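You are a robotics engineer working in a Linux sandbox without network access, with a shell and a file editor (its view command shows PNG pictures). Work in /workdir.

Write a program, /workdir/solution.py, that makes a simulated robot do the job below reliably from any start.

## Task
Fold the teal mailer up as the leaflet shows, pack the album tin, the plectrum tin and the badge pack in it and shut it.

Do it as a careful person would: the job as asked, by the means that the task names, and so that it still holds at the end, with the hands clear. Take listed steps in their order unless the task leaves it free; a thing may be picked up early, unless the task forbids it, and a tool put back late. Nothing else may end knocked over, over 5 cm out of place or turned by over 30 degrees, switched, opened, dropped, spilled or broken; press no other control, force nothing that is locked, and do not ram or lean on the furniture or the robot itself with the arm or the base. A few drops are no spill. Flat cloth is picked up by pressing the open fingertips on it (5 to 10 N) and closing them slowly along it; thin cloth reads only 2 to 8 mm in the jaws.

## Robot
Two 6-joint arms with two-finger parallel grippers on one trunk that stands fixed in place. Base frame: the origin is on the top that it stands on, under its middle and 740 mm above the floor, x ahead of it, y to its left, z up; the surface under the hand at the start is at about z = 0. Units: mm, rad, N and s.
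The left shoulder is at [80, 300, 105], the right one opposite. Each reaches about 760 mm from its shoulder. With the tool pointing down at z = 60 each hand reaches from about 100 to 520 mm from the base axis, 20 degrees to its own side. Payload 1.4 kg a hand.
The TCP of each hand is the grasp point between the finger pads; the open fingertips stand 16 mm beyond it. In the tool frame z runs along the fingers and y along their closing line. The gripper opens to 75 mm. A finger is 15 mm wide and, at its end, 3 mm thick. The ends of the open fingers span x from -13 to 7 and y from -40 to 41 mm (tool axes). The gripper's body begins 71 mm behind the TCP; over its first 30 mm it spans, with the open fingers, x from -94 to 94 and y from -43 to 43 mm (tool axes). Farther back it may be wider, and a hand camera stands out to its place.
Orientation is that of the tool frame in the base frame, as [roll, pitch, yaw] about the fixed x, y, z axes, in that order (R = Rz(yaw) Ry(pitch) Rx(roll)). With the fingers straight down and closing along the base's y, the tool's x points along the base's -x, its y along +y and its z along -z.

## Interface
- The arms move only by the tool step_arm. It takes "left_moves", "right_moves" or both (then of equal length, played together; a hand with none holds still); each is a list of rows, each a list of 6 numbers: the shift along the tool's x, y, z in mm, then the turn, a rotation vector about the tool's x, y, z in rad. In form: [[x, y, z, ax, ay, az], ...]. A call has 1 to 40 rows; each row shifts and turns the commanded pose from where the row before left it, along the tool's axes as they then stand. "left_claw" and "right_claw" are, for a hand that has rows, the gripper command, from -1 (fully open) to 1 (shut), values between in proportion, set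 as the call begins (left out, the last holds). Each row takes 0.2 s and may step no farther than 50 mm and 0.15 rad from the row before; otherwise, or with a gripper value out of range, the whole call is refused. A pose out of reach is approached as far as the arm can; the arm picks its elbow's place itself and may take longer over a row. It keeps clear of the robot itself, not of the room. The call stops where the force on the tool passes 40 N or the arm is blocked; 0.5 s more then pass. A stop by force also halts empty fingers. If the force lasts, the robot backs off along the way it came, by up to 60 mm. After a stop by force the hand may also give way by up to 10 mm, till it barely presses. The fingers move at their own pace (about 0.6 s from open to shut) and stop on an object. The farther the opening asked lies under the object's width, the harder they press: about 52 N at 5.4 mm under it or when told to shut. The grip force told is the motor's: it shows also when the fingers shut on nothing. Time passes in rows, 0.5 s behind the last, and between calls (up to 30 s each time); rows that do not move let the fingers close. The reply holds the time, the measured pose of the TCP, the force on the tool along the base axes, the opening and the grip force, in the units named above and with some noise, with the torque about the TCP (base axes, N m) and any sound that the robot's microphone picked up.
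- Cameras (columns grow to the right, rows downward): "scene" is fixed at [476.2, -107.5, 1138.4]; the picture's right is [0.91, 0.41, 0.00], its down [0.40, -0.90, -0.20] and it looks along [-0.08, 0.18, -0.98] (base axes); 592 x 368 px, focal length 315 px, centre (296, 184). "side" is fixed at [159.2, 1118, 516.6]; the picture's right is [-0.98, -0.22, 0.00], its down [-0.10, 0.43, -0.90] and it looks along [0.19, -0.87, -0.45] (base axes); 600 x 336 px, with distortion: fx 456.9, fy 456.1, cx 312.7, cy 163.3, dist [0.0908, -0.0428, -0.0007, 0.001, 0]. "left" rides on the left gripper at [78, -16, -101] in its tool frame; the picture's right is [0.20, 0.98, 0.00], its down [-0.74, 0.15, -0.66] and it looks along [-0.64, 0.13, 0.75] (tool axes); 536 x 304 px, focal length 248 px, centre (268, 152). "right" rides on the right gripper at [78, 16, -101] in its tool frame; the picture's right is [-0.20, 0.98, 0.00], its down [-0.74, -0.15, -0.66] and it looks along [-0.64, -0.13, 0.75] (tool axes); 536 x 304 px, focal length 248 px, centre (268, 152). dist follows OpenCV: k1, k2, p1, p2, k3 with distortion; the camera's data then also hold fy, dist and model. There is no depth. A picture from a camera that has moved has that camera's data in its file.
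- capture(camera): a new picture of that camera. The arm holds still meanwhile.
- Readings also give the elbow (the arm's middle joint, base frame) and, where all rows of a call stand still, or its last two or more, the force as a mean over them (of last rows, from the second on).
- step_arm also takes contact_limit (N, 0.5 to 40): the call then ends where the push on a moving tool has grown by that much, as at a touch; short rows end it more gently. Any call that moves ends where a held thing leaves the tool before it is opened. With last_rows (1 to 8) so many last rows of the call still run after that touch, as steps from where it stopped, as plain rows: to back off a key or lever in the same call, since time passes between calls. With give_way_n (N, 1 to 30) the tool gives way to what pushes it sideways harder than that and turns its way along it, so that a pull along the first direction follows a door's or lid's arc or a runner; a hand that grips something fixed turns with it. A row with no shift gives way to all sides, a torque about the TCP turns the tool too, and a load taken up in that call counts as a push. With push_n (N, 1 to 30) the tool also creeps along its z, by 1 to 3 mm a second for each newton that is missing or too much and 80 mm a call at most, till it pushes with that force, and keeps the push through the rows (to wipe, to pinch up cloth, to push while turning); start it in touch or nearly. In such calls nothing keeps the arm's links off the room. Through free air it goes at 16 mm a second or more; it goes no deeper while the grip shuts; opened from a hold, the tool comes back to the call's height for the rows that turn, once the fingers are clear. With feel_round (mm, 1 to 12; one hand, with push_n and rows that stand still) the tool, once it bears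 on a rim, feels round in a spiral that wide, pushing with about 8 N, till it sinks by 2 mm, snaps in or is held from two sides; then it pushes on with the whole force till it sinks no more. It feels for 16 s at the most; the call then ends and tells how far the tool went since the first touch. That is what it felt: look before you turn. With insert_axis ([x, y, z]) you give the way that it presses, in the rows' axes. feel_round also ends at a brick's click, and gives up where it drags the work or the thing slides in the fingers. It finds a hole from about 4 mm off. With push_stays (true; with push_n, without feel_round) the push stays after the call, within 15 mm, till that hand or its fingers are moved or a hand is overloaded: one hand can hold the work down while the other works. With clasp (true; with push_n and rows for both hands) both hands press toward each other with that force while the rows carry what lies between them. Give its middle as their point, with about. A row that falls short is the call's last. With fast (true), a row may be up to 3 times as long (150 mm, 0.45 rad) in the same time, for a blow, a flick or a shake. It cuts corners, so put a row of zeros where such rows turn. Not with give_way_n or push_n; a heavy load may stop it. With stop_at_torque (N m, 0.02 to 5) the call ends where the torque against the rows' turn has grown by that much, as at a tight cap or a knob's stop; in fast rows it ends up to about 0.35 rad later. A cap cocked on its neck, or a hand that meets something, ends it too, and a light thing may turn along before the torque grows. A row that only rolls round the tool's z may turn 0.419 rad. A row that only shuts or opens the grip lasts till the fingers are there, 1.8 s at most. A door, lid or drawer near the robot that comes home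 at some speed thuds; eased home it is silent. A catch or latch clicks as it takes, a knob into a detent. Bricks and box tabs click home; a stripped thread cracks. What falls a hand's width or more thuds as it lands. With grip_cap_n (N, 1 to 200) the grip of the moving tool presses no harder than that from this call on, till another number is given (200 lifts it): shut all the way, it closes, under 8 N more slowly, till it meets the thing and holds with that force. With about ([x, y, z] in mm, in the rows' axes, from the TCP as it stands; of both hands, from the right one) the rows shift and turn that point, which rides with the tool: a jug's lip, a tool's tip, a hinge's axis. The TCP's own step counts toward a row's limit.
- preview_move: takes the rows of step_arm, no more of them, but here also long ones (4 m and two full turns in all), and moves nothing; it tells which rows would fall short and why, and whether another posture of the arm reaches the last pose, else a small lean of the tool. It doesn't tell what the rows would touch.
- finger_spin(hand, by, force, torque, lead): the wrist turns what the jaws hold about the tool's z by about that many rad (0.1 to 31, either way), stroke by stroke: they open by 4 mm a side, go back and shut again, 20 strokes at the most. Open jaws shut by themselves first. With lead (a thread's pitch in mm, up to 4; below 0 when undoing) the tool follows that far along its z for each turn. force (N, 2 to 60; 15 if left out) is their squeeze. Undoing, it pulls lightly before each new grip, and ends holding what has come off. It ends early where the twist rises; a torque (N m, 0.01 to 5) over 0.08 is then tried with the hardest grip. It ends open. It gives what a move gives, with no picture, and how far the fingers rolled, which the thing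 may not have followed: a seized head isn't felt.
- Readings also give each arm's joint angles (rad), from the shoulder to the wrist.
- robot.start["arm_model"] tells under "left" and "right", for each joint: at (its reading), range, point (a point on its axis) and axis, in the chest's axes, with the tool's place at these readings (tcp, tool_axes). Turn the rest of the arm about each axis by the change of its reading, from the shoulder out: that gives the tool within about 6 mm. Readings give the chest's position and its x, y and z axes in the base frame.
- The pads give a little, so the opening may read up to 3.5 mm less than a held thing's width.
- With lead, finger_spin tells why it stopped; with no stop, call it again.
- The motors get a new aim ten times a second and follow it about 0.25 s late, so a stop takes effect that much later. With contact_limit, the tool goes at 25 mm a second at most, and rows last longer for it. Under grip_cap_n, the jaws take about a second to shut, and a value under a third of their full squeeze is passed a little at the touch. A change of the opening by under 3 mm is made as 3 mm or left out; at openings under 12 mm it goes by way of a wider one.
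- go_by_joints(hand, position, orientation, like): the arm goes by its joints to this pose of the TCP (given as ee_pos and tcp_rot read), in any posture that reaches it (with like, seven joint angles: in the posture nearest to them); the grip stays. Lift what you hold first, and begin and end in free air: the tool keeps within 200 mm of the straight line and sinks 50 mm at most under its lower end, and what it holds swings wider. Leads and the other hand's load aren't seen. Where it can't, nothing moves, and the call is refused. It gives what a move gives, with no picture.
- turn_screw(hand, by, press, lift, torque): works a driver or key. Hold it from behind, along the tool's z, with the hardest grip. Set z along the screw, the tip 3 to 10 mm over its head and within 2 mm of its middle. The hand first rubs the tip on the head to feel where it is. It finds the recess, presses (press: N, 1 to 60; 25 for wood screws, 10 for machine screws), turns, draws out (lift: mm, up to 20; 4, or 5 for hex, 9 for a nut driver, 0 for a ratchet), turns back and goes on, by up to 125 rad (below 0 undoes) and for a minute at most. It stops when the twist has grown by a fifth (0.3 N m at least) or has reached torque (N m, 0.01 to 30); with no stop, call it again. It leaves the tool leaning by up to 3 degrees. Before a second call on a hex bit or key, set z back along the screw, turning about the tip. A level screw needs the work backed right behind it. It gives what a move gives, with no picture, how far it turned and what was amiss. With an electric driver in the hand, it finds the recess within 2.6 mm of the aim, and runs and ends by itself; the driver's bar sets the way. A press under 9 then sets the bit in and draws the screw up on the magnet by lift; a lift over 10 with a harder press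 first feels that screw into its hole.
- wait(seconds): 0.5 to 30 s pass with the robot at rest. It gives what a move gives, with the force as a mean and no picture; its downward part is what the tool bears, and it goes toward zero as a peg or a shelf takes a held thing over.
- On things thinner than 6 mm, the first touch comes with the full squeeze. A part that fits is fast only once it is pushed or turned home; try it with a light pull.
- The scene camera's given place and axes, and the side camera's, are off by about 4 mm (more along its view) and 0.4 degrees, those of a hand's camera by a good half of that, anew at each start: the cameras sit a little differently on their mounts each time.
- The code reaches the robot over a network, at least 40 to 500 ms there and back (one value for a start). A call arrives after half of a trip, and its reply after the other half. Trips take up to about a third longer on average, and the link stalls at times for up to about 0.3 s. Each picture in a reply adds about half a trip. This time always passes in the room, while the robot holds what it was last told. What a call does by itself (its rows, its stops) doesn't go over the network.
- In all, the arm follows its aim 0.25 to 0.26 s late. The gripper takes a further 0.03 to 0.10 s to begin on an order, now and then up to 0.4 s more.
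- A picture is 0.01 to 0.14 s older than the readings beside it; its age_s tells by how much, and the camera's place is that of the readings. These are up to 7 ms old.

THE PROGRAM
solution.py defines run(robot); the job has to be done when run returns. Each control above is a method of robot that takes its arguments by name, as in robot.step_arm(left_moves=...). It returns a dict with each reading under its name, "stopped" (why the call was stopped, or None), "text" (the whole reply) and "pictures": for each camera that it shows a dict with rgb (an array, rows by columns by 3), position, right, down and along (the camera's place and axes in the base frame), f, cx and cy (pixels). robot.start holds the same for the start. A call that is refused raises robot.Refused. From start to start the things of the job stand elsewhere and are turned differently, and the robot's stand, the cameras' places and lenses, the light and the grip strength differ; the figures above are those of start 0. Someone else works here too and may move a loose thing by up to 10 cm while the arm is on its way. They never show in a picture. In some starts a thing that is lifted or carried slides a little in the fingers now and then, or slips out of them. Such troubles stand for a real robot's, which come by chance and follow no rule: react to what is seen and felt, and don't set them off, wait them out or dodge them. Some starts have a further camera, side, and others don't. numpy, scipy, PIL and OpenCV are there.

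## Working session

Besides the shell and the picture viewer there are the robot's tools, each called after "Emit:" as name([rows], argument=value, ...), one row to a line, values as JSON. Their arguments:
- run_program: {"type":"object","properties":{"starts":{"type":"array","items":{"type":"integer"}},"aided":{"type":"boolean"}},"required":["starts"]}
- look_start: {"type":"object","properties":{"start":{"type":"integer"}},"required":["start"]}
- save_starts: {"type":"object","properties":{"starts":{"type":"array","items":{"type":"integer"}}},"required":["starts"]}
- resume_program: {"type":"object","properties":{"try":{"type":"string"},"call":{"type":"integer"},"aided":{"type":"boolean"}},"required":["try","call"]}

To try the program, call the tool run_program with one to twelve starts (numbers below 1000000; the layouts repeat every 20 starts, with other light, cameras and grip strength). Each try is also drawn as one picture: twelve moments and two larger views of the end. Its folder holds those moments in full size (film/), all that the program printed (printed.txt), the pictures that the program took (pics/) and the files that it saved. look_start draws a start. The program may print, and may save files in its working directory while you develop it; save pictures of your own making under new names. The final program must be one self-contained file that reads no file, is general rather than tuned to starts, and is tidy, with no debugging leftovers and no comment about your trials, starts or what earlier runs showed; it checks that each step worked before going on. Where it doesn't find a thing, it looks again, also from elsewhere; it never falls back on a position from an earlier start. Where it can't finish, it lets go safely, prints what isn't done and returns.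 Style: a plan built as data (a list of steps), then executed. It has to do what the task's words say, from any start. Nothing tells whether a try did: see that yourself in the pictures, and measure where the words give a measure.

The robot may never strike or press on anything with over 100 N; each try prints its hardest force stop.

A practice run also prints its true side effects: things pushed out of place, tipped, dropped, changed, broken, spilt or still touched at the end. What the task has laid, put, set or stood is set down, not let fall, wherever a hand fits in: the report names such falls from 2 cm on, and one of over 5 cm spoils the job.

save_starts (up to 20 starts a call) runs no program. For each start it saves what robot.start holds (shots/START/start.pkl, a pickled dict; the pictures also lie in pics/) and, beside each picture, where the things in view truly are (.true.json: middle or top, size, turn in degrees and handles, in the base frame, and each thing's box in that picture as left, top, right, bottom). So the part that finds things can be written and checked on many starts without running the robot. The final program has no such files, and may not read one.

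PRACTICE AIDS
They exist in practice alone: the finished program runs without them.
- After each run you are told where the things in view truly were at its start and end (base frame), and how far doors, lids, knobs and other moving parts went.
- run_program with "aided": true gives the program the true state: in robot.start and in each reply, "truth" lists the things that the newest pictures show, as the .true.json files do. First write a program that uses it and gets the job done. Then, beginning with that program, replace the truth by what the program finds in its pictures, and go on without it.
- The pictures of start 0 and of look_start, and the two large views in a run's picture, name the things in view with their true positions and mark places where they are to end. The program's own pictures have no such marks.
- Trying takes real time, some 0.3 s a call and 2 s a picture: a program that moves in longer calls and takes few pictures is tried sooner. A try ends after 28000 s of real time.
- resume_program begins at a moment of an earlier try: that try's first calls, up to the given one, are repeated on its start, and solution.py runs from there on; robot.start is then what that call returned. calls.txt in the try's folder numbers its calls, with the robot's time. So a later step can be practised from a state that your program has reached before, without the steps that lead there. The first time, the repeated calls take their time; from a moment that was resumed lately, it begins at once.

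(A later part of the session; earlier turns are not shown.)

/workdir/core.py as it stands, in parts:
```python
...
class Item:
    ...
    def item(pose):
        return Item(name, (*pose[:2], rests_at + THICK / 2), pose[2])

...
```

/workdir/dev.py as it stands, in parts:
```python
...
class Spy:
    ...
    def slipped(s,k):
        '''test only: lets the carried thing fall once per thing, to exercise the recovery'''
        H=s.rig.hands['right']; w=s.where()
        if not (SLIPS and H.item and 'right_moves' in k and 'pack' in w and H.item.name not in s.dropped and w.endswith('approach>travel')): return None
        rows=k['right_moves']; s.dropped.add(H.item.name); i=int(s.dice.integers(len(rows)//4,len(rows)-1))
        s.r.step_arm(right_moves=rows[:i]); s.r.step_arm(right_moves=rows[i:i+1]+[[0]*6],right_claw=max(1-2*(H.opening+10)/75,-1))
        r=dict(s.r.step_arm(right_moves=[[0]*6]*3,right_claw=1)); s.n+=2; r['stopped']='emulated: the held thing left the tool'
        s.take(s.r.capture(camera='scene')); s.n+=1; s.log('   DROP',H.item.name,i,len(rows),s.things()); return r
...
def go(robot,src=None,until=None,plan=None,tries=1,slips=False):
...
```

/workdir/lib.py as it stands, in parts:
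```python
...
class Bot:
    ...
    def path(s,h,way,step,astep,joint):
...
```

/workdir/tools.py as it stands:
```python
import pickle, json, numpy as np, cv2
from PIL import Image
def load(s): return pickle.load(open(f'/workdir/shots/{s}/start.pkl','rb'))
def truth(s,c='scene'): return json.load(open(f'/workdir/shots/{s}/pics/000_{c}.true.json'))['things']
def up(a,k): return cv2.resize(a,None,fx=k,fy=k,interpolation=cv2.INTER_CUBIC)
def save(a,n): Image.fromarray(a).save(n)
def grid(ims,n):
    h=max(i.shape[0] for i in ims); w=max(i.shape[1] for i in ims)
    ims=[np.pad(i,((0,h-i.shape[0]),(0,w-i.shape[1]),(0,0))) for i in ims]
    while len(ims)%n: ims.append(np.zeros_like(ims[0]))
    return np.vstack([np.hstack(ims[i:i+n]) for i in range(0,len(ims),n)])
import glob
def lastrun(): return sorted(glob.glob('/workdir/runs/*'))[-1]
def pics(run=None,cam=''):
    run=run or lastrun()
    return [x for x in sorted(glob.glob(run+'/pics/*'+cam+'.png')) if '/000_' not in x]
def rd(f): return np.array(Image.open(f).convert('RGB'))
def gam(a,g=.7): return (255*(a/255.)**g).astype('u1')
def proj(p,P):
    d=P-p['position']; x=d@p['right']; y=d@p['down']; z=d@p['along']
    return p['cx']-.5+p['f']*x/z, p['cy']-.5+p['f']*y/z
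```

Emit:
resume_program(try="071_start241", call=276, aided=true)

```text
start 241: the program ran to its end; ended at 703 s after 94 calls; force stops 0; side effects: none; picture: runs/072_start241/film.png
truly, at the start (base frame, mm): teal mailer middle [294.0, 111.0, 2.0], turned 75.0 degrees; album tin middle [399.0, -215.0, 8.0], turned 30.0 degrees; teal mailer inside top [290.0, 112.0, 3.0], turned 75.0 degrees; plectrum tin middle [449.0, -325.0, 8.0], turned 87.0 degrees; badge pack middle [525.0, -218.0, 8.0], turned 129.0 degrees; teal mailer right inner wall middle [348.0, 318.0, 2.0], turned to 0.0 degrees (shut 90.0, open 0.0); teal mailer right wall top middle [338.0, 280.0, 2.0], turned to 0.0 degrees (shut 90.0, open 0.0); teal mailer right outer wall middle [328.0, 241.0, 2.0], turned to -0.0 degrees (shut 90.0, open 0.0); teal mailer right front ear middle [416.0, 204.0, 2.0], turned to -0.0 degrees (shut 90.0, open 0.0); teal mailer right back ear middle [233.0, 252.0, 2.0], turned to 0.0 degrees (shut 90.0, open 0.0); teal mailer front wall middle [386.0, 87.0, 2.0], turned to 0.0 degrees (shut 90.0, open 0.0); teal mailer back wall middle [201.0, 135.0, 2.0], turned to -0.0 degrees (shut 90.0, open 0.0); teal mailer left inner wall middle [240.0, -96.0, 2.0], turned to 0.0 degrees (shut 90.0, open 0.0); teal mailer right lid wing middle [140.0, 269.0, 2.0], turned to 0.0 degrees (shut 90.0, open 0.0); teal mailer left front ear middle [354.0, -30.0, 2.0], turned to -0.0 degrees (shut 90.0, open 0.0); teal mailer left wall top middle [250.0, -58.0, 2.0], turned to 0.0 degrees (shut 90.0, open 0.0)
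truly, at the end (base frame, mm): teal mailer middle [323.0, -19.0, 2.0], turned -91.0 degrees; album tin middle [496.0, -415.0, 8.0], turned 0.0 degrees; teal mailer inside top [327.0, -19.0, 3.0], turned -91.0 degrees; plectrum tin middle [397.0, -415.0, 8.0], turned 0.0 degrees; badge pack middle [301.0, -417.0, 8.0], turned 179.0 degrees; teal mailer right wall top middle [322.0, -114.0, 75.0], turned to 79.7 degrees (shut 90.0, open 0.0); teal mailer right lid wing middle [386.0, -134.0, 132.0], turned to 0.5 degrees (shut 90.0, open 0.0); teal mailer right inner wall middle [322.0, -110.0, 40.0], turned to 99.6 degrees (shut 90.0, open 0.0); teal mailer right outer wall middle [322.0, -117.0, 38.0], turned to 89.7 degrees (shut 90.0, open 0.0); teal mailer right front ear middle [288.0, -113.0, 38.0], turned to 89.5 degrees (shut 90.0, open 0.0); teal mailer right back ear middle [356.0, -114.0, 38.0], turned to 89.5 degrees (shut 90.0, open 0.0); teal mailer left front ear middle [290.0, 79.0, 38.0], turned to 84.9 degrees (shut 90.0, open 0.0); teal mailer front wall middle [263.0, -18.0, 38.0], turned to 87.4 degrees (shut 90.0, open 0.0); teal mailer lid middle [388.0, -20.0, 132.0], turned to -0.9 degrees (shut 90.0, open 0.0); teal mailer left back ear middle [358.0, 76.0, 38.0], turned to 89.4 degrees (shut 90.0, open 0.0); teal mailer left lid wing middle [390.0, 95.0, 132.0], turned to -1.1 degrees (shut 90.0, open 0.0)
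truly, parts that move: teal mailer right inner wall turns from 90 (shut) to 0 (open) degrees: 0 at the start, -0.1 to 112 on the way, 99.6 at the end; teal mailer right wall top turns from 90 (shut) to 0 (open) degrees: 0 at the start, 0 to 97.3 on the way, 79.7 at the end; teal mailer right outer wall turns from 90 (shut) to 0 (open) degrees: -0 at the start, -0 to 90.3 on the way, 89.7 at the end; teal mailer right front ear turns from 90 (shut) to 0 (open) degrees: -0 at the start, -35 to 164.3 on the way, 89.5 at the end; teal mailer right back ear turns from 90 (shut) to 0 (open) degrees: 0 at the start, -70 to 171.7 on the way, 89.5 at the end; teal mailer front wall turns from 90 (shut) to 0 (open) degrees: 0 at the start, -0.1 to 149.5 on the way, 87.4 at the end; teal mailer back wall turns from 90 (shut) to 0 (open) degrees: -0 at the start, -0 to 160.3 on the way, 87.9 at the end; teal mailer left inner wall turns from 90 (shut) to 0 (open) degrees: 0 at the start, 0 to 0 on the way, -0 at the end

370 F=87 B=88 T=22 lFE=85 lBE=89 rFE=90 rBE=90 rO=90 rW=80 rI=100 @323,-19,0,-91
```

```bash
cd /workdir; W=170 ./L 072 276 345
```

```text
276 ## fold in the left back ear t=525 F=75 B=93 T=22 lFE=-18 lBE=-35 rFE=-18 rBE=-35 @322,-16,0,-89 18:19
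277 approach>travel  l[-190,28,140] e[0,0,0] F[0,-1,1] w0.0/39 
279   LOOK left d[-3,-2,-0.7]
280 nudge_back>sweep_finger  l[-128,100,129] e[0,-2,-2] F[-1,-4,-1] F=77 B=71 L=-2 lBE=-32 lWg=-2 @324,-17,2,-90
281 nudge_back>sweep_finger  l[-199,73,129] e[1,-1,-2] F[2,0,-1] B=78
282 approach>travel  l[-184,113,66] e[1,-2,1] F[0,0,0] w0.0/39 
284   LOOK left d[-3,-2,-1.0]
285 sweep_finger  l[-58,59,21] e[-2,-5,-4] F[-1,-4,1] NEAR:lpalm-leaf3 F=75 lBE=172 @328,-20,0,-91
286 sweep_finger  l[-149,-1,108] e[1,-1,-2] F[2,-3,-1] B=76 lBE=90
288   LOOK left d[-5,-2,-0.3] B:75/76(57,116/125) lBE:91/90(26,26/27)
288 ## fold in the left front ear t=547 F=75 B=76 L=-2 T=22 lFE=-18 lBE=90 rFE=-18 rBE=-35 @328,-20,0,-91 18:20
289 approach>travel  l[-159,-112,72] e[1,0,2] F[0,-1,0] w0.0/39 rBE=-33
291   LOOK left d[-4,-2,-1.0]
292 sweep_finger  l[-55,-53,36] e[1,7,0] F[0,5,0] lFE=164
293 sweep_finger  l[-150,0,109] e[0,0,-1] F[1,-3,0] lFE=85
295   LOOK left d[-4,-2,-0.2] B:75/77(56,100/107) lFE:85/85(9,13/20)
295 ## fold in the right back ear t=563 F=75 B=77 L=-2 T=22 lFE=85 lBE=90 rFE=-18 rBE=-33 @327,-20,0,-91 18:21
296 let_go>grip  r[47,-71,43] e[0,1,-2] F[-1,0,1] w48.9/0 
297 hold_front>let_go  r[47,-71,105] e[1,2,1] F[2,-2,-3] 
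299 approach>travel  l[-47,-86,103] e[0,-1,1] F[2,2,1] w48.6/0 
301   LOOK left d[-3,-3,-0.2]
302 hold_front>pinch_front  l[-47,-70,44] e[0,1,0] F[0,0,3] 
303 pinch_front>grip  l[-47,-69,44] e[0,1,0] F[0,-2,2] w2.6/51 
304 approach>travel  r[184,117,67] e[-1,2,2] F[0,-2,0] w0.0/39 
306   LOOK right d[-3,-3,-0.2]
307 sweep_finger  r[57,63,22] e[1,-1,-2] F[3,-3,0] B=66 rBE=172 @336,-12,0,-89
308 sweep_finger  r[150,1,110] e[0,1,0] F[-2,-3,-1] rBE=90
310   LOOK right d[-4,-4,-0.4] B:68/66(59,160/166) rBE:91/90(25,30/32)
310 ## fold in the right front ear t=593 F=74 B=66 L=-2 T=22 lFE=85 lBE=90 rFE=-18 rBE=90 @335,-13,0,-89 18:22
311 approach>travel  r[158,-112,72] e[-2,0,2] F[1,3,0] w0.0/40 B=69
313   LOOK right d[-5,-2,-0.8]
314 sweep_finger  r[54,-55,38] e[-2,5,2] F[-1,4,-1] rFE=164
315 sweep_finger  r[150,1,111] e[0,1,1] F[-3,-6,-3] rFE=86
317   LOOK right d[-4,-3,-0.7] B:69/70(81,182/189) rFE:83/86(8,8/8?)
320   LOOK right d[-4,-3,-0.7] rFE:85/86(9,9/9)
320 ## roll the right wall t=615 F=74 B=70 L=-2 T=22 lFE=85 lBE=90 rFE=86 rBE=90 @335,-14,0,-89 18:23
322   LOOK right d[-4,-3,-0.8] F:78/74(10,10/10?) B:69/70(62,134/139)
325   LOOK right d[-4,-2,-0.8] F:76/74(48,48/60)
326 square_up>swing  l[-44,-66,45] e[-2,3,-1] F[-1,-3,-1] F=85 B=71 @330,-18,0,-90
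328   LOOK right d[-3,-2,-0.8] F:86/85(47,47/56) B:70/71(61,160/166)
329 approach>travel  r[188,135,133] e[-2,1,1] F[1,0,1] w0.0/40 
331   LOOK right d[-3,-2,-0.9]
332 nudge_back>sweep_finger  r[127,75,140] e[-1,0,0] F[1,3,-1] B=89
333 nudge_back>sweep_finger  r[200,103,141] e[0,0,1] F[-3,-3,-1] 
335   LOOK right d[-3,-2,-1.0] F:85/85(0,0/0?) B:88/89(8,85/88)
338   LOOK right d[-3,-2,-1.1] F:86/85(50,50/60)
339 approach>travel  r[274,-12,46] e[-1,0,1] F[1,1,2] w0.0/40 
341   LOOK right d[-4,-2,-1.1]
342 roll_wall  r[270,-12,13] e[-2,0,1] F[0,0,2] 
343 roll_wall>swing  l[-53,-63,53] e[-2,2,0] F[2,2,1] lO=6 @328,-17,13,-91
344 roll_wall  r[223,-12,24] e[-1,0,0] F[2,0,-4] rO=2
345 roll_wall>swing  l[-46,-65,46] e[-1,0,-1] F[-2,-1,-1] lO=1 rO=11 rW=6 rI=5 @328,-18,0,-91
```

```bash
cd /workdir; python - <<'E'
s=open('dev.py').read()
old="""        if not (SLIPS and H.item and 'right_moves' in k and 'pack' in w and H.item.name not in s.dropped and w.endswith('approach>travel')): return None
        rows=k['right_moves']; s.dropped.add(H.item.name); i=int(s.dice.integers(len(rows)//4,len(rows)-1))
"""
new="""        if not (SLIPS and H.item and 'right_moves' in k and w.endswith('travel') and len(k['right_moves'])>4): return None
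        key=(H.item.name,'pack' in w)
        if key in s.dropped or s.dice.random()>(.4 if 'pack' in w else .25): return None
        rows=k['right_moves']; s.dropped.add(key); i=int(s.dice.integers(1,len(rows)-1))
"""
assert old in s; open('dev.py','w').write(s.replace(old,new))
E
cat > solution.py <<'E'
import sys; sys.path.insert(0,'/workdir')
import dev
def run(robot): dev.go(robot,src='071_',tries=3,slips=True)
E
sed -n 1,60p tmp/fake.py | cut -c1-200; (time timeout 400 python tmp/fake.py "" 14) 2>&1 | tail -8; grep '##\|!!' /tmp/dry/log.txt | cut -c1-120 | tail -32
```

```text
"""kinematic dry run with a rendered mailer: catches code errors, reach and room problems"""
import sys,os; sys.path.insert(0,'/workdir'); os.makedirs('/tmp/dry',exist_ok=True); os.chdir('/tmp/dry')
if os.path.exists('log.txt'): os.remove('log.txt')
import dev, core
from dbg import *
from tools import load,truth
class Fake:
    def go_by_joints(s,**k): return dict(s.S)
    class Refused(Exception): pass
    def __init__(s,n):
        s.start=load(n); s.S=dict(s.start); s.arm={h:Arm(s.S['arm_model'][h],vec(0,0,105)) for h in HANDS}; s.q={h:np.array(s.S[h+'_joint angles'])[JOINTS] for h in HANDS}
        s.pose={h:(np.array(s.S[h+'_ee_pos']),Rotation.from_euler('xyz',s.S[h+'_tcp_rot']).as_matrix()) for h in HANDS}; s.T={t['name']:t for t in truth(n)}; s.t=0; s.worst=0
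    def capture(s,camera): return {'pictures':{camera:s.start['pictures'][camera]}}
    def step_arm(s,**k):
        rig=dev.SPY.rig
        for h in HANDS:
            for r in k.get(h+'_moves',[]):
                assert np.linalg.norm(r[:3])<=50 and np.linalg.norm(r[3:])<=.15
                p,R=s.pose[h]; s.pose[h]=(p+R@r[:3],R@turned(r[3:])); s.q[h],e=s.arm[h].solve(*s.pose[h],s.q[h])
            if h+'_moves' in k:
                H=rig.hands[h]; m=min(s.arm[h].margin(q) for q in H.trail[-len(k[h+'_moves']):])
                if m<.06: dev.SPY.log('   MARGIN',h,round(m,2),np.minimum(H.q-H.arm.range[:,0],H.arm.range[:,1]-H.q).round(2))
                s.S[h+'_joint angles']=list(np.insert(H.q,2,0)); s.S[h+'_ee_pos']=s.pose[h][0]; s.n=len(k[h+'_moves'])
            if h+'_claw' in k:
                w=37.5*(1-k[h+'_claw']); near=[i for i in rig.items.values() if apart(i.centre,s.pose[h][0])<40]
                s.S[h+'_gripper_width']=max(w,near[0].kind.width if near else 5.7 if 'wing' in dev.SPY.where() else 2.3)
        s.t+=.2*s.n+.5; s.S.update(t=s.t,text='t: 1\nheard: click, click' if k.get('grip_cap_n')==8 else 't: 1'); return dict(s.S)
def main(n,until=None):
    F=Fake(n); m=true_mailer(truth(n)); st={'n':0}
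    def search(B,view,reach,turn):
        if turn==180: B.lay(m.place,m.yaw,3)
    def absorb(B,views,watch): B.tally[:]=50; B.cov=np.diag(np.minimum(np.diag(B.cov),1)); return True
    items={k:Item(k,F.T[k]['centre'],F.T[k]['yaw']) for k in KINDS if k in F.T}
    for k,p in zip(KINDS,((330,-330),(450,-300),(400,-200))): items.setdefault(k,Item(k,(*p,8),30))
    rel=core.set_down
    def release(rig,aims,*a):
        H=rig.hands['right']; items[H.item[0]]=Item(H.item[0],(*aims[-1].place[:2],8),0); return rel(rig,aims,*a)
    def draw_near(rig,item):
        dn(rig,item); items[item.name]=Item(item.name,item.centre-100*unit((item.centre-rig.hands['right'].arm.base)*(1,1,0)),item.yaw)
    dn=core.draw_near; core.draw_near=draw_near
    Belief.search=search; Belief.absorb=absorb; core.spot=lambda v,name,z=0:copy.copy(items[name]); core.set_down=release
    dev.go(F,until=until); core.set_down=rel; core.draw_near=dn
if __name__=='__main__':
    for n in sys.argv[2:]: main(int(n),sys.argv[1] or None)

418 

real	0m33.543s
user	0m33.366s
sys	0m0.089s
0 ## find the mailer t=0  18:28
3 ## line the cameras up t=4  18:28
17 ## find the far edge of the table t=35  18:29
17 ## lay the things aside t=35  far 684.0 18:29
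53 ## slide the mailer into place t=73  18:29
97 ## line the cameras up there t=131  18:29
115 ## lift the edge of the tuck flap t=154  18:29
136 ## fold up the front wall t=181  18:29
168 ## fold up the back wall t=226  18:29
188 ## turn the box t=277  18:29
209 ## fold in the left back ear t=304  18:29
221 ## fold in the left front ear t=322  18:29
228 ## fold in the right back ear t=334  18:29
243 ## fold in the right front ear t=358  18:29
250 ## roll the right wall t=371  18:29
286 ## roll the left wall t=415  18:29
318 ## pack the album tin t=461  18:29
336 ## pack the plectrum tin t=484  18:29
354 ## pack the badge pack t=508  18:29
372 ## fold the left wing t=529  18:29
384 ## fold the right wing t=547  18:29
393 ## tuck the flap in t=563  18:29
406 ## shut the lid t=585  18:29
416 ## take the hands away t=606  18:29
418 ## END t=611 cpu=33 
```

Emit:
run_program(starts=[261,263,266,268,270,271,272,274,275,276,278,279], aided=true)

```text
start 261: the program ran to its end; ended at 1085 s after 586 calls; force stops 0; side effects: none; picture: runs/073_start261/film.png
truly, at the start (base frame, mm): teal mailer middle [294.0, 111.0, 2.0], turned 75.0 degrees; album tin middle [399.0, -215.0, 8.0], turned 30.0 degrees; teal mailer inside top [290.0, 112.0, 3.0], turned 75.0 degrees; plectrum tin middle [449.0, -325.0, 8.0], turned 87.0 degrees; badge pack middle [525.0, -218.0, 8.0], turned 129.0 degrees; teal mailer right inner wall middle [348.0, 318.0, 2.0], turned to 0.0 degrees (shut 90.0, open 0.0); teal mailer right wall top middle [338.0, 280.0, 2.0], turned to 0.0 degrees (shut 90.0, open 0.0); teal mailer right outer wall middle [328.0, 241.0, 2.0], turned to -0.0 degrees (shut 90.0, open 0.0); teal mailer right front ear middle [416.0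, 204.0, 2.0], turned to -0.0 degrees (shut 90.0, open 0.0); teal mailer right back ear middle [233.0, 252.0, 2.0], turned to 0.0 degrees (shut 90.0, open 0.0); teal mailer front wall middle [386.0, 87.0, 2.0], turned to 0.0 degrees (shut 90.0, open 0.0); teal mailer back wall middle [201.0, 135.0, 2.0], turned to -0.0 degrees (shut 90.0, open 0.0); teal mailer left inner wall middle [240.0, -96.0, 2.0], turned to 0.0 degrees (shut 90.0, open 0.0); teal mailer right lid wing middle [140.0, 269.0, 2.0], turned to 0.0 degrees (shut 90.0, open 0.0); teal mailer left front ear middle [354.0, -30.0, 2.0], turned to -0.0 degrees (shut 90.0, open 0.0); teal mailer left wall top middle [250.0, -58.0, 2.0], turned to 0.0 degrees (shut 90.0, open 0.0)
truly, at the end (base frame, mm): teal mailer middle [337.0, -12.0, 2.0], turned -87.0 degrees; album tin middle [344.0, -11.0, 11.0], turned 3.0 degrees; teal mailer inside top [341.0, -12.0, 3.0], turned -87.0 degrees; plectrum tin middle [346.0, -11.0, 27.0], turned 2.0 degrees; badge pack middle [344.0, -11.0, 43.0], turned -177.0 degrees; teal mailer right wall top middle [342.0, -107.0, 75.0], turned to 80.5 degrees (shut 90.0, open 0.0); teal mailer right front ear middle [309.0, -109.0, 37.0], turned to 89.5 degrees (shut 90.0, open 0.0); teal mailer right outer wall middle [342.0, -111.0, 38.0], turned to 89.7 degrees (shut 90.0, open 0.0); teal mailer right inner wall middle [342.0, -104.0, 40.0], turned to 98.8 degrees (shut 90.0, open 0.0); teal mailer right lid wing middle [343.0, -100.0, 45.0], turned to 89.2 degrees (shut 90.0, open 0.0); teal mailer right back ear middle [374.0, -106.0, 36.0], turned to 89.5 degrees (shut 90.0, open 0.0); mailer leaflet middle [629.0, 505.0, 133.0], turned -90.0 degrees; teal mailer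 left wall top middle [332.0, 83.0, 75.0], turned to 79.9 degrees (shut 90.0, open 0.0); teal mailer left outer wall middle [332.0, 86.0, 38.0], turned to 89.7 degrees (shut 90.0, open 0.0); teal mailer left front ear middle [299.0, 81.0, 37.0], turned to 89.5 degrees (shut 90.0, open 0.0); teal mailer left inner wall middle [332.0, 79.0, 40.0], turned to 99.4 degrees (shut 90.0, open 0.0)
truly, parts that move: teal mailer right inner wall turns from 90 (shut) to 0 (open) degrees: 0 at the start, 0 to 112.2 on the way, 98.8 at the end; teal mailer right wall top turns from 90 (shut) to 0 (open) degrees: 0 at the start, -0.1 to 97.2 on the way, 80.5 at the end; teal mailer right outer wall turns from 90 (shut) to 0 (open) degrees: -0 at the start, -0 to 90.3 on the way, 89.7 at the end; teal mailer right front ear turns from 90 (shut) to 0 (open) degrees: -0 at the start, -32.8 to 166.1 on the way, 89.5 at the end; teal mailer right back ear turns from 90 (shut) to 0 (open) degrees: 0 at the start, -35.1 to 172 on the way, 89.5 at the end; teal mailer front wall turns from 90 (shut) to 0 (open) degrees: 0 at the start, -0.1 to 148.9 on the way, 89.3 at the end; teal mailer back wall turns from 90 (shut) to 0 (open) degrees: -0 at the start, -0 to 150.7 on the way, 91 at the end; teal mailer left inner wall turns from 90 (shut) to 0 (open) degrees: 0 at the start, 0 to 110.6 on the way, 99.4 at the end
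!28 emulated: the held thing left the tool.
!422 emulated: the held thing left the tool.
!459 emulated: the held thing left the tool.
!498 emulated: the held thing left the tool.
586 F=89 B=91 L=91 T=88 lFE=90 lBE=90 lWg=103 lO=90 lW=80 lI=99 rFE=90 rBE=90 rWg=89 rO=90 rW=80 rI=99 @337,-12,0,-87

start 263: the program ran to its end; ended at 1035 s after 518 calls; force stops 0; side effects: none; picture: runs/073_start263/film.png
truly, at the start (base frame, mm): teal mailer middle [217.0, 71.0, 2.0], turned -27.0 degrees; album tin middle [269.0, -165.0, 8.0], turned 141.0 degrees; teal mailer inside top [219.0, 75.0, 3.0], turned -27.0 degrees; plectrum tin middle [581.0, -293.0, 8.0], turned 93.0 degrees; badge pack middle [459.0, -163.0, 8.0], turned -82.0 degrees; teal mailer tuck flap middle [346.0, 319.0, 2.0], turned to -0.0 degrees (shut 90.0, open 0.0); teal mailer right lid wing middle [406.0, 186.0, 2.0], turned to 0.0 degrees (shut 90.0, open 0.0); teal mailer lid middle [304.0, 239.0, 2.0], turned to -0.0 degrees (shut 90.0, open 0.0); teal mailer back wall middle [261.0, 156.0, 2.0], turned to -0.0 degrees (shut 90.0, open 0.0); teal mailer left lid wing middle [203.0, 292.0, 2.0], turned to 0.0 degrees (shut 90.0, open 0.0); teal mailer right back ear middle [368.0, 99.0, 2.0], turned to 0.0 degrees (shut 90.0, open 0.0); mailer leaflet middle [629.0, 455.0, 133.0], turned -90.0 degrees; teal mailer right front ear middle [281.0, -68.0, 2.0], turned to -0.0 degrees (shut 90.0, open 0.0); teal mailer left back ear middle [153.0, 211.0, 2.0], turned to 0.0 degrees (shut 90.0, open 0.0); teal mailer right inner wall middle [407.0, -27.0, 2.0], turned to 0.0 degrees (shut 90.0, open 0.0); teal mailer right wall top middle [372.0, -9.0, 2.0], turned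 to 0.0 degrees (shut 90.0, open 0.0)
truly, at the end (base frame, mm): teal mailer middle [311.0, -22.0, 2.0], turned -89.0 degrees; album tin middle [319.0, -22.0, 11.0], turned -179.0 degrees; plectrum tin middle [321.0, -23.0, 27.0], turned -178.0 degrees; badge pack middle [322.0, -22.0, 43.0], turned -179.0 degrees; teal mailer right wall top middle [312.0, -117.0, 75.0], turned to 80.7 degrees (shut 90.0, open 0.0); teal mailer right outer wall middle [312.0, -120.0, 38.0], turned to 89.7 degrees (shut 90.0, open 0.0); teal mailer right inner wall middle [312.0, -113.0, 40.0], turned to 98.7 degrees (shut 90.0, open 0.0); teal mailer right lid wing middle [314.0, -109.0, 45.0], turned to 89.2 degrees (shut 90.0, open 0.0); teal mailer right back ear middle [344.0, -117.0, 36.0], turned to 89.5 degrees (shut 90.0, open 0.0); mailer leaflet middle [629.0, 455.0, 133.0], turned -90.0 degrees; bench video light middle [296.0, 760.0, 257.0], turned 54.0 degrees; teal mailer left wall top middle [310.0, 73.0, 75.0], turned to 81.4 degrees (shut 90.0, open 0.0); teal mailer left outer wall middle [310.0, 77.0, 38.0], turned to 89.7 degrees (shut 90.0, open 0.0); teal mailer left front ear middle [277.0, 73.0, 37.0], turned to 89.5 degrees (shut 90.0, open 0.0); teal mailer left inner wall middle [310.0, 69.0, 40.0], turned to 98.0 degrees (shut 90.0, open 0.0); teal mailer left back ear middle [342.0, 74.0, 36.0], turned to 89.5 degrees (shut 90.0, open 0.0)
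truly, parts that move: teal mailer tuck flap turns from 90 (shut) to 0 (open) degrees: -0 at the start, -0 to 126.8 on the way, 88.4 at the end; teal mailer right lid wing turns from 90 (shut) to 0 (open) degrees: 0 at the start, 0 to 108.7 on the way, 89.2 at the end; teal mailer lid turns from 90 (shut) to 0 (open) degrees: -0 at the start, -1.5 to 91.3 on the way, 91.3 at the end; teal mailer back wall turns from 90 (shut) to 0 (open) degrees: -0 at the start, -0 to 150.3 on the way, 91 at the end; teal mailer left lid wing turns from 90 (shut) to 0 (open) degrees: 0 at the start, -0.7 to 172 on the way, 103.2 at the end; teal mailer right back ear turns from 90 (shut) to 0 (open) degrees: 0 at the start, -33.6 to 171.8 on the way, 89.5 at the end; teal mailer right front ear turns from 90 (shut) to 0 (open) degrees: -0 at the start, -51.6 to 171.9 on the way, 89.5 at the end; teal mailer left back ear turns from 90 (shut) to 0 (open) degrees: 0 at the start, -33.6 to 172 on the way, 89.5 at the end
!49 emulated: the held thing left the tool.
!366 emulated: the held thing left the tool.
!416 emulated: the held thing left the tool.
518 F=89 B=91 L=91 T=88 lFE=90 lBE=90 lWg=103 lO=90 lW=81 lI=98 rFE=90 rBE=90 rWg=89 rO=90 rW=81 rI=99 @311,-22,0,-89

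start 266: the program ran to its end; ended at 1041 s after 525 calls; force stops 0; side effects: none; picture: runs/073_start266/film.png
truly, at the start (base frame, mm): teal mailer middle [372.0, 46.0, 2.0], turned 86.0 degrees; album tin middle [336.0, -316.0, 8.0], turned -13.0 degrees; teal mailer inside top [368.0, 46.0, 3.0], turned 86.0 degrees; plectrum tin middle [110.0, -139.0, 8.0], turned -116.0 degrees; badge pack middle [555.0, -98.0, 8.0], turned 98.0 degrees; teal mailer right inner wall middle [388.0, 260.0, 2.0], turned to 0.0 degrees (shut 90.0, open 0.0); teal mailer right wall top middle [385.0, 220.0, 2.0], turned to 0.0 degrees (shut 90.0, open 0.0); teal mailer right outer wall middle [382.0, 181.0, 2.0], turned to -0.0 degrees (shut 90.0, open 0.0); teal mailer left inner wall middle [355.0, -167.0, 2.0], turned to 0.0 degrees (shut 90.0, open 0.0); teal mailer right front ear middle [475.0, 160.0, 2.0], turned to -0.0 degrees (shut 90.0, open 0.0); teal mailer right back ear middle [287.0, 174.0, 2.0], turned to 0.0 degrees (shut 90.0, open 0.0); teal mailer left wall top middle [358.0, -128.0, 2.0], turned to 0.0 degrees (shut 90.0, open 0.0); teal mailer left outer wall middle [361.0, -88.0, 2.0], turned to -0.0 degrees (shut 90.0, open 0.0); teal mailer left front ear middle [456.0, -82.0, 2.0], turned to -0.0 degrees (shut 90.0, open 0.0); teal mailer right lid wing middle [192.0, 175.0, 2.0], turned to 0.0 degrees (shut 90.0, open 0.0); teal mailer left back ear middle [269.0, -68.0, 2.0], turned to 0.0 degrees (shut 90.0, open 0.0)
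truly, at the end (base frame, mm): teal mailer middle [328.0, -28.0, 2.0], turned -90.0 degrees; album tin middle [336.0, -28.0, 11.0], turned 0.0 degrees; teal mailer inside top [332.0, -28.0, 3.0], turned -90.0 degrees; plectrum tin middle [336.0, -27.0, 27.0], turned 179.0 degrees; teal mailer right wall top middle [329.0, -123.0, 75.0], turned to 80.9 degrees (shut 90.0, open 0.0); teal mailer right front ear middle [296.0, -123.0, 37.0], turned to 89.5 degrees (shut 90.0, open 0.0); teal mailer right outer wall middle [329.0, -126.0, 38.0], turned to 89.7 degrees (shut 90.0, open 0.0); teal mailer right inner wall middle [328.0, -119.0, 40.0], turned to 98.4 degrees (shut 90.0, open 0.0); teal mailer right lid wing middle [330.0, -115.0, 45.0], turned to 89.2 degrees (shut 90.0, open 0.0); teal mailer right back ear middle [360.0, -123.0, 36.0], turned to 89.5 degrees (shut 90.0, open 0.0); mailer leaflet middle [629.0, 505.0, 133.0], turned -90.0 degrees; teal mailer left wall top middle [328.0, 67.0, 75.0], turned to 80.3 degrees (shut 90.0, open 0.0); teal mailer left front ear middle [295.0, 67.0, 37.0], turned to 89.5 degrees (shut 90.0, open 0.0); teal mailer left outer wall middle [328.0, 71.0, 38.0], turned to 89.7 degrees (shut 90.0, open 0.0); teal mailer left inner wall middle [328.0, 64.0, 40.0], turned to 99.0 degrees (shut 90.0, open 0.0); teal mailer left back ear middle [360.0, 67.0, 36.0], turned to 89.5 degrees (shut 90.0, open 0.0)
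truly, parts that move: teal mailer right inner wall turns from 90 (shut) to 0 (open) degrees: 0 at the start, 0 to 108.8 on the way, 98.4 at the end; teal mailer right wall top turns from 90 (shut) to 0 (open) degrees: 0 at the start, 0 to 98.1 on the way, 80.9 at the end; teal mailer right outer wall turns from 90 (shut) to 0 (open) degrees: -0 at the start, -0 to 90.3 on the way, 89.7 at the end; teal mailer left inner wall turns from 90 (shut) to 0 (open) degrees: 0 at the start, 0 to 107 on the way, 99 at the end; teal mailer right front ear turns from 90 (shut) to 0 (open) degrees: -0 at the start, -33.9 to 164.8 on the way, 89.5 at the end; teal mailer right back ear turns from 90 (shut) to 0 (open) degrees: 0 at the start, -47.7 to 171.9 on the way, 89.5 at the end; teal mailer left wall top turns from 90 (shut) to 0 (open) degrees: 0 at the start, -0.1 to 98.2 on the way, 80.3 at the end; teal mailer left outer wall turns from 90 (shut) to 0 (open) degrees: -0 at the start, -0.1 to 90.3 on the way, 89.7 at the end
!415 emulated: the held thing left the tool.
525 F=89 B=91 L=91 T=88 lFE=90 lBE=90 lWg=103 lO=90 lW=80 lI=99 rFE=90 rBE=90 rWg=89 rO=90 rW=81 rI=98 @328,-28,0,-90

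start 268: the program ran to its end; ended at 913 s after 496 calls; force stops 0; side effects: none; picture: runs/073_start268/film.png
truly, at the start (base frame, mm): teal mailer middle [257.0, 158.0, 2.0], turned 8.0 degrees; album tin middle [126.0, -158.0, 8.0], turned 173.0 degrees; teal mailer inside top [257.0, 162.0, 3.0], turned 8.0 degrees; plectrum tin middle [274.0, -218.0, 8.0], turned 149.0 degrees; badge pack middle [250.0, -64.0, 8.0], turned -37.0 degrees; teal mailer right outer wall middle [391.0, 176.0, 2.0], turned to -0.0 degrees (shut 90.0, open 0.0); teal mailer right back ear middle [365.0, 267.0, 2.0], turned to 0.0 degrees (shut 90.0, open 0.0); teal mailer right wall top middle [431.0, 181.0, 2.0], turned to 0.0 degrees (shut 90.0, open 0.0); teal mailer right inner wall middle [470.0, 187.0, 2.0], turned to 0.0 degrees (shut 90.0, open 0.0); teal mailer right front ear middle [390.0, 81.0, 2.0], turned to -0.0 degrees (shut 90.0, open 0.0); teal mailer right lid wing middle [345.0, 361.0, 2.0], turned to 0.0 degrees (shut 90.0, open 0.0); teal mailer back wall middle [244.0, 252.0, 2.0], turned to -0.0 degrees (shut 90.0, open 0.0); teal mailer front wall middle [270.0, 63.0, 2.0], turned to 0.0 degrees (shut 90.0, open 0.0); teal mailer lid middle [232.0, 345.0, 2.0], turned to -0.0 degrees (shut 90.0, open 0.0); teal mailer left back ear middle [124.0, 235.0, 2.0], turned to 0.0 degrees (shut 90.0, open 0.0); teal mailer tuck flap middle [220.0, 435.0, 2.0], turned to -0.0 degrees (shut 90.0, open 0.0)
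truly, at the end (base frame, mm): teal mailer middle [331.0, -49.0, 2.0], turned -89.0 degrees; album tin middle [340.0, -50.0, 11.0], turned -178.0 degrees; plectrum tin middle [342.0, -50.0, 27.0], turned -178.0 degrees; badge pack middle [343.0, -50.0, 43.0], turned 1.0 degrees; mailer leaflet middle [489.0, 556.0, 133.0], turned -87.0 degrees; teal mailer right wall top middle [333.0, -145.0, 75.0], turned to 80.2 degrees (shut 90.0, open 0.0); teal mailer right front ear middle [300.0, -145.0, 37.0], turned to 89.5 degrees (shut 90.0, open 0.0); teal mailer right outer wall middle [333.0, -148.0, 38.0], turned to 89.7 degrees (shut 90.0, open 0.0); teal mailer right inner wall middle [333.0, -141.0, 40.0], turned to 99.2 degrees (shut 90.0, open 0.0); teal mailer right lid wing middle [334.0, -137.0, 45.0], turned to 89.2 degrees (shut 90.0, open 0.0); teal mailer right back ear middle [365.0, -144.0, 36.0], turned to 89.5 degrees (shut 90.0, open 0.0); teal mailer left wall top middle [328.0, 46.0, 75.0], turned to 80.7 degrees (shut 90.0, open 0.0); teal mailer lid middle [331.0, -49.0, 72.0], turned to 91.3 degrees (shut 90.0, open 0.0); teal mailer front wall middle [271.0, -51.0, 38.0], turned to 89.3 degrees (shut 90.0, open 0.0); teal mailer tuck flap middle [274.0, -51.0, 37.0], turned to 88.4 degrees (shut 90.0, open 0.0); teal mailer left outer wall middle [328.0, 49.0, 38.0], turned to 89.7 degrees (shut 90.0, open 0.0)
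truly, parts that move: teal mailer right outer wall turns from 90 (shut) to 0 (open) degrees: -0 at the start, -0 to 90.3 on the way, 89.7 at the end; teal mailer right back ear turns from 90 (shut) to 0 (open) degrees: 0 at the start, -43.1 to 171.8 on the way, 89.5 at the end; teal mailer right wall top turns from 90 (shut) to 0 (open) degrees: 0 at the start, -0.1 to 98.2 on the way, 80.2 at the end; teal mailer right inner wall turns from 90 (shut) to 0 (open) degrees: 0 at the start, 0 to 110 on the way, 99.2 at the end; teal mailer right front ear turns from 90 (shut) to 0 (open) degrees: -0 at the start, -36.2 to 167 on the way, 89.5 at the end; teal mailer right lid wing turns from 90 (shut) to 0 (open) degrees: 0 at the start, 0 to 107 on the way, 89.2 at the end; teal mailer back wall turns from 90 (shut) to 0 (open) degrees: -0 at the start, -0 to 152.8 on the way, 91 at the end; teal mailer front wall turns from 90 (shut) to 0 (open) degrees: 0 at the start, 0 to 149.9 on the way, 89.3 at the end
!52 emulated: the held thing left the tool.
!403 emulated: the held thing left the tool.
496 F=89 B=91 L=91 T=88 lFE=90 lBE=90 lWg=103 lO=90 lW=81 lI=99 rFE=90 rBE=90 rWg=89 rO=90 rW=80 rI=99 @331,-49,0,-89

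start 270: the program ran to its end; ended at 1161 s after 559 calls; force stops 2, the hardest at 48 N; side effects: none; picture: runs/073_start270/film.png
truly, at the start (base frame, mm): teal mailer middle [328.0, 80.0, 2.0], turned 20.0 degrees; album tin middle [518.0, -331.0, 8.0], turned 165.0 degrees; teal mailer inside top [327.0, 84.0, 3.0], turned 20.0 degrees; plectrum tin middle [285.0, -162.0, 8.0], turned 111.0 degrees; badge pack middle [577.0, -73.0, 8.0], turned 48.0 degrees; teal mailer right lid wing middle [372.0, 297.0, 2.0], turned to 0.0 degrees (shut 90.0, open 0.0); teal mailer right back ear middle [411.0, 209.0, 2.0], turned to 0.0 degrees (shut 90.0, open 0.0); teal mailer lid middle [265.0, 258.0, 2.0], turned to -0.0 degrees (shut 90.0, open 0.0); teal mailer back wall middle [296.0, 170.0, 2.0], turned to -0.0 degrees (shut 90.0, open 0.0); teal mailer tuck flap middle [234.0, 343.0, 2.0], turned to -0.0 degrees (shut 90.0, open 0.0); teal mailer right outer wall middle [455.0, 125.0, 2.0], turned to -0.0 degrees (shut 90.0, open 0.0); teal mailer right wall top middle [493.0, 139.0, 2.0], turned to 0.0 degrees (shut 90.0, open 0.0); teal mailer right inner wall middle [530.0, 152.0, 2.0], turned to 0.0 degrees (shut 90.0, open 0.0); teal mailer left lid wing middle [157.0, 220.0, 2.0], turned to 0.0 degrees (shut 90.0, open 0.0); mailer leaflet middle [629.0, 455.0, 133.0], turned -90.0 degrees; teal mailer left back ear middle [182.0, 128.0, 2.0], turned to 0.0 degrees (shut 90.0, open 0.0)
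truly, at the end (base frame, mm): teal mailer middle [358.0, -10.0, 2.0], turned -92.0 degrees; album tin middle [364.0, -15.0, 11.0], turned 178.0 degrees; teal mailer inside top [362.0, -10.0, 3.0], turned -92.0 degrees; plectrum tin middle [365.0, -17.0, 27.0], turned -2.0 degrees; badge pack middle [367.0, -13.0, 43.0], turned -2.0 degrees; mailer leaflet middle [629.0, 455.0, 133.0], turned -90.0 degrees; teal mailer right wall top middle [355.0, -105.0, 75.0], turned to 89.9 degrees (shut 90.0, open 0.0); teal mailer right front ear middle [322.0, -104.0, 37.0], turned to 89.5 degrees (shut 90.0, open 0.0); teal mailer right outer wall middle [355.0, -108.0, 38.0], turned to 89.6 degrees (shut 90.0, open 0.0); bench video light middle [296.0, 760.0, 257.0], turned 54.0 degrees; teal mailer left wall top middle [361.0, 85.0, 75.0], turned to 80.9 degrees (shut 90.0, open 0.0); teal mailer right inner wall middle [355.0, -101.0, 39.0], turned to 89.6 degrees (shut 90.0, open 0.0); teal mailer left front ear middle [328.0, 86.0, 37.0], turned to 89.5 degrees (shut 90.0, open 0.0); teal mailer right lid wing middle [357.0, -97.0, 45.0], turned to 89.2 degrees (shut 90.0, open 0.0); teal mailer right back ear middle [387.0, -106.0, 36.0], turned to 89.5 degrees (shut 90.0, open 0.0); teal mailer left outer wall middle [361.0, 89.0, 38.0], turned to 89.7 degrees (shut 90.0, open 0.0)
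truly, parts that move: teal mailer right lid wing turns from 90 (shut) to 0 (open) degrees: 0 at the start, 0 to 107.5 on the way, 89.2 at the end; teal mailer right back ear turns from 90 (shut) to 0 (open) degrees: 0 at the start, -46.6 to 171.9 on the way, 89.5 at the end; teal mailer lid turns from 90 (shut) to 0 (open) degrees: -0 at the start, -6.3 to 91.3 on the way, 91.3 at the end; teal mailer back wall turns from 90 (shut) to 0 (open) degrees: -0 at the start, -0 to 153.9 on the way, 91 at the end; teal mailer tuck flap turns from 90 (shut) to 0 (open) degrees: -0 at the start, -0 to 117.6 on the way, 88.4 at the end; teal mailer right outer wall turns from 90 (shut) to 0 (open) degrees: -0 at the start, -0 to 90.2 on the way, 89.6 at the end; teal mailer right wall top turns from 90 (shut) to 0 (open) degrees: 0 at the start, 0 to 97.1 on the way, 89.9 at the end; teal mailer right inner wall turns from 90 (shut) to 0 (open) degrees: 0 at the start, 0 to 111.9 on the way, 89.6 at the end
!383 emulated: the held thing left the tool.
!422 emulated: the held thing left the tool.
!435 stopped in row 7 (right hand): the force on the tool passed its limit at 48 N (the readings are from afte
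!449 stopped in row 8 (right hand): the force on the tool passed its limit at 48 N (the readings are from afte
559 F=89 B=91 L=91 T=88 lFE=90 lBE=90 lWg=103 lO=90 lW=81 lI=98 rFE=90 rBE=90 rWg=89 rO=90 rW=90 rI=90 @358,-10,0,-92

start 271: the program ran to its end; ended at 919 s after 653 calls; force stops 0; side effects: mo picks was dropped, not set down; plectrum tin was let fall 10 cm into its place; picture: runs/073_start271/film.png
truly, at the start (base frame, mm): teal mailer middle [382.0, 129.0, 2.0], turned 132.0 degrees; album tin middle [376.0, -341.0, 8.0], turned -127.0 degrees; teal mailer inside top [379.0, 127.0, 3.0], turned 132.0 degrees; plectrum tin middle [421.0, -141.0, 8.0], turned -82.0 degrees; badge pack middle [574.0, -215.0, 8.0], turned 76.0 degrees; teal mailer right front ear middle [372.0, 282.0, 2.0], turned to -0.0 degrees (shut 90.0, open 0.0); teal mailer front wall middle [453.0, 193.0, 2.0], turned to 0.0 degrees (shut 90.0, open 0.0); teal mailer right outer wall middle [293.0, 230.0, 2.0], turned to -0.0 degrees (shut 90.0, open 0.0); teal mailer right wall top middle [266.0, 260.0, 2.0], turned to 0.0 degrees (shut 90.0, open 0.0); teal mailer right inner wall middle [240.0, 289.0, 2.0], turned to 0.0 degrees (shut 90.0, open 0.0); teal mailer right back ear middle [231.0, 157.0, 2.0], turned to 0.0 degrees (shut 90.0, open 0.0); teal mailer left lid wing middle [317.0, -82.0, 2.0], turned to 0.0 degrees (shut 90.0, open 0.0); teal mailer left front ear middle [533.0, 101.0, 2.0], turned to -0.0 degrees (shut 90.0, open 0.0); teal mailer back wall middle [311.0, 66.0, 2.0], turned to -0.0 degrees (shut 90.0, open 0.0); mailer leaflet middle [629.0, 455.0, 133.0], turned -90.0 degrees; teal mailer left back ear middle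 [393.0, -24.0, 2.0], turned to 0.0 degrees (shut 90.0, open 0.0)
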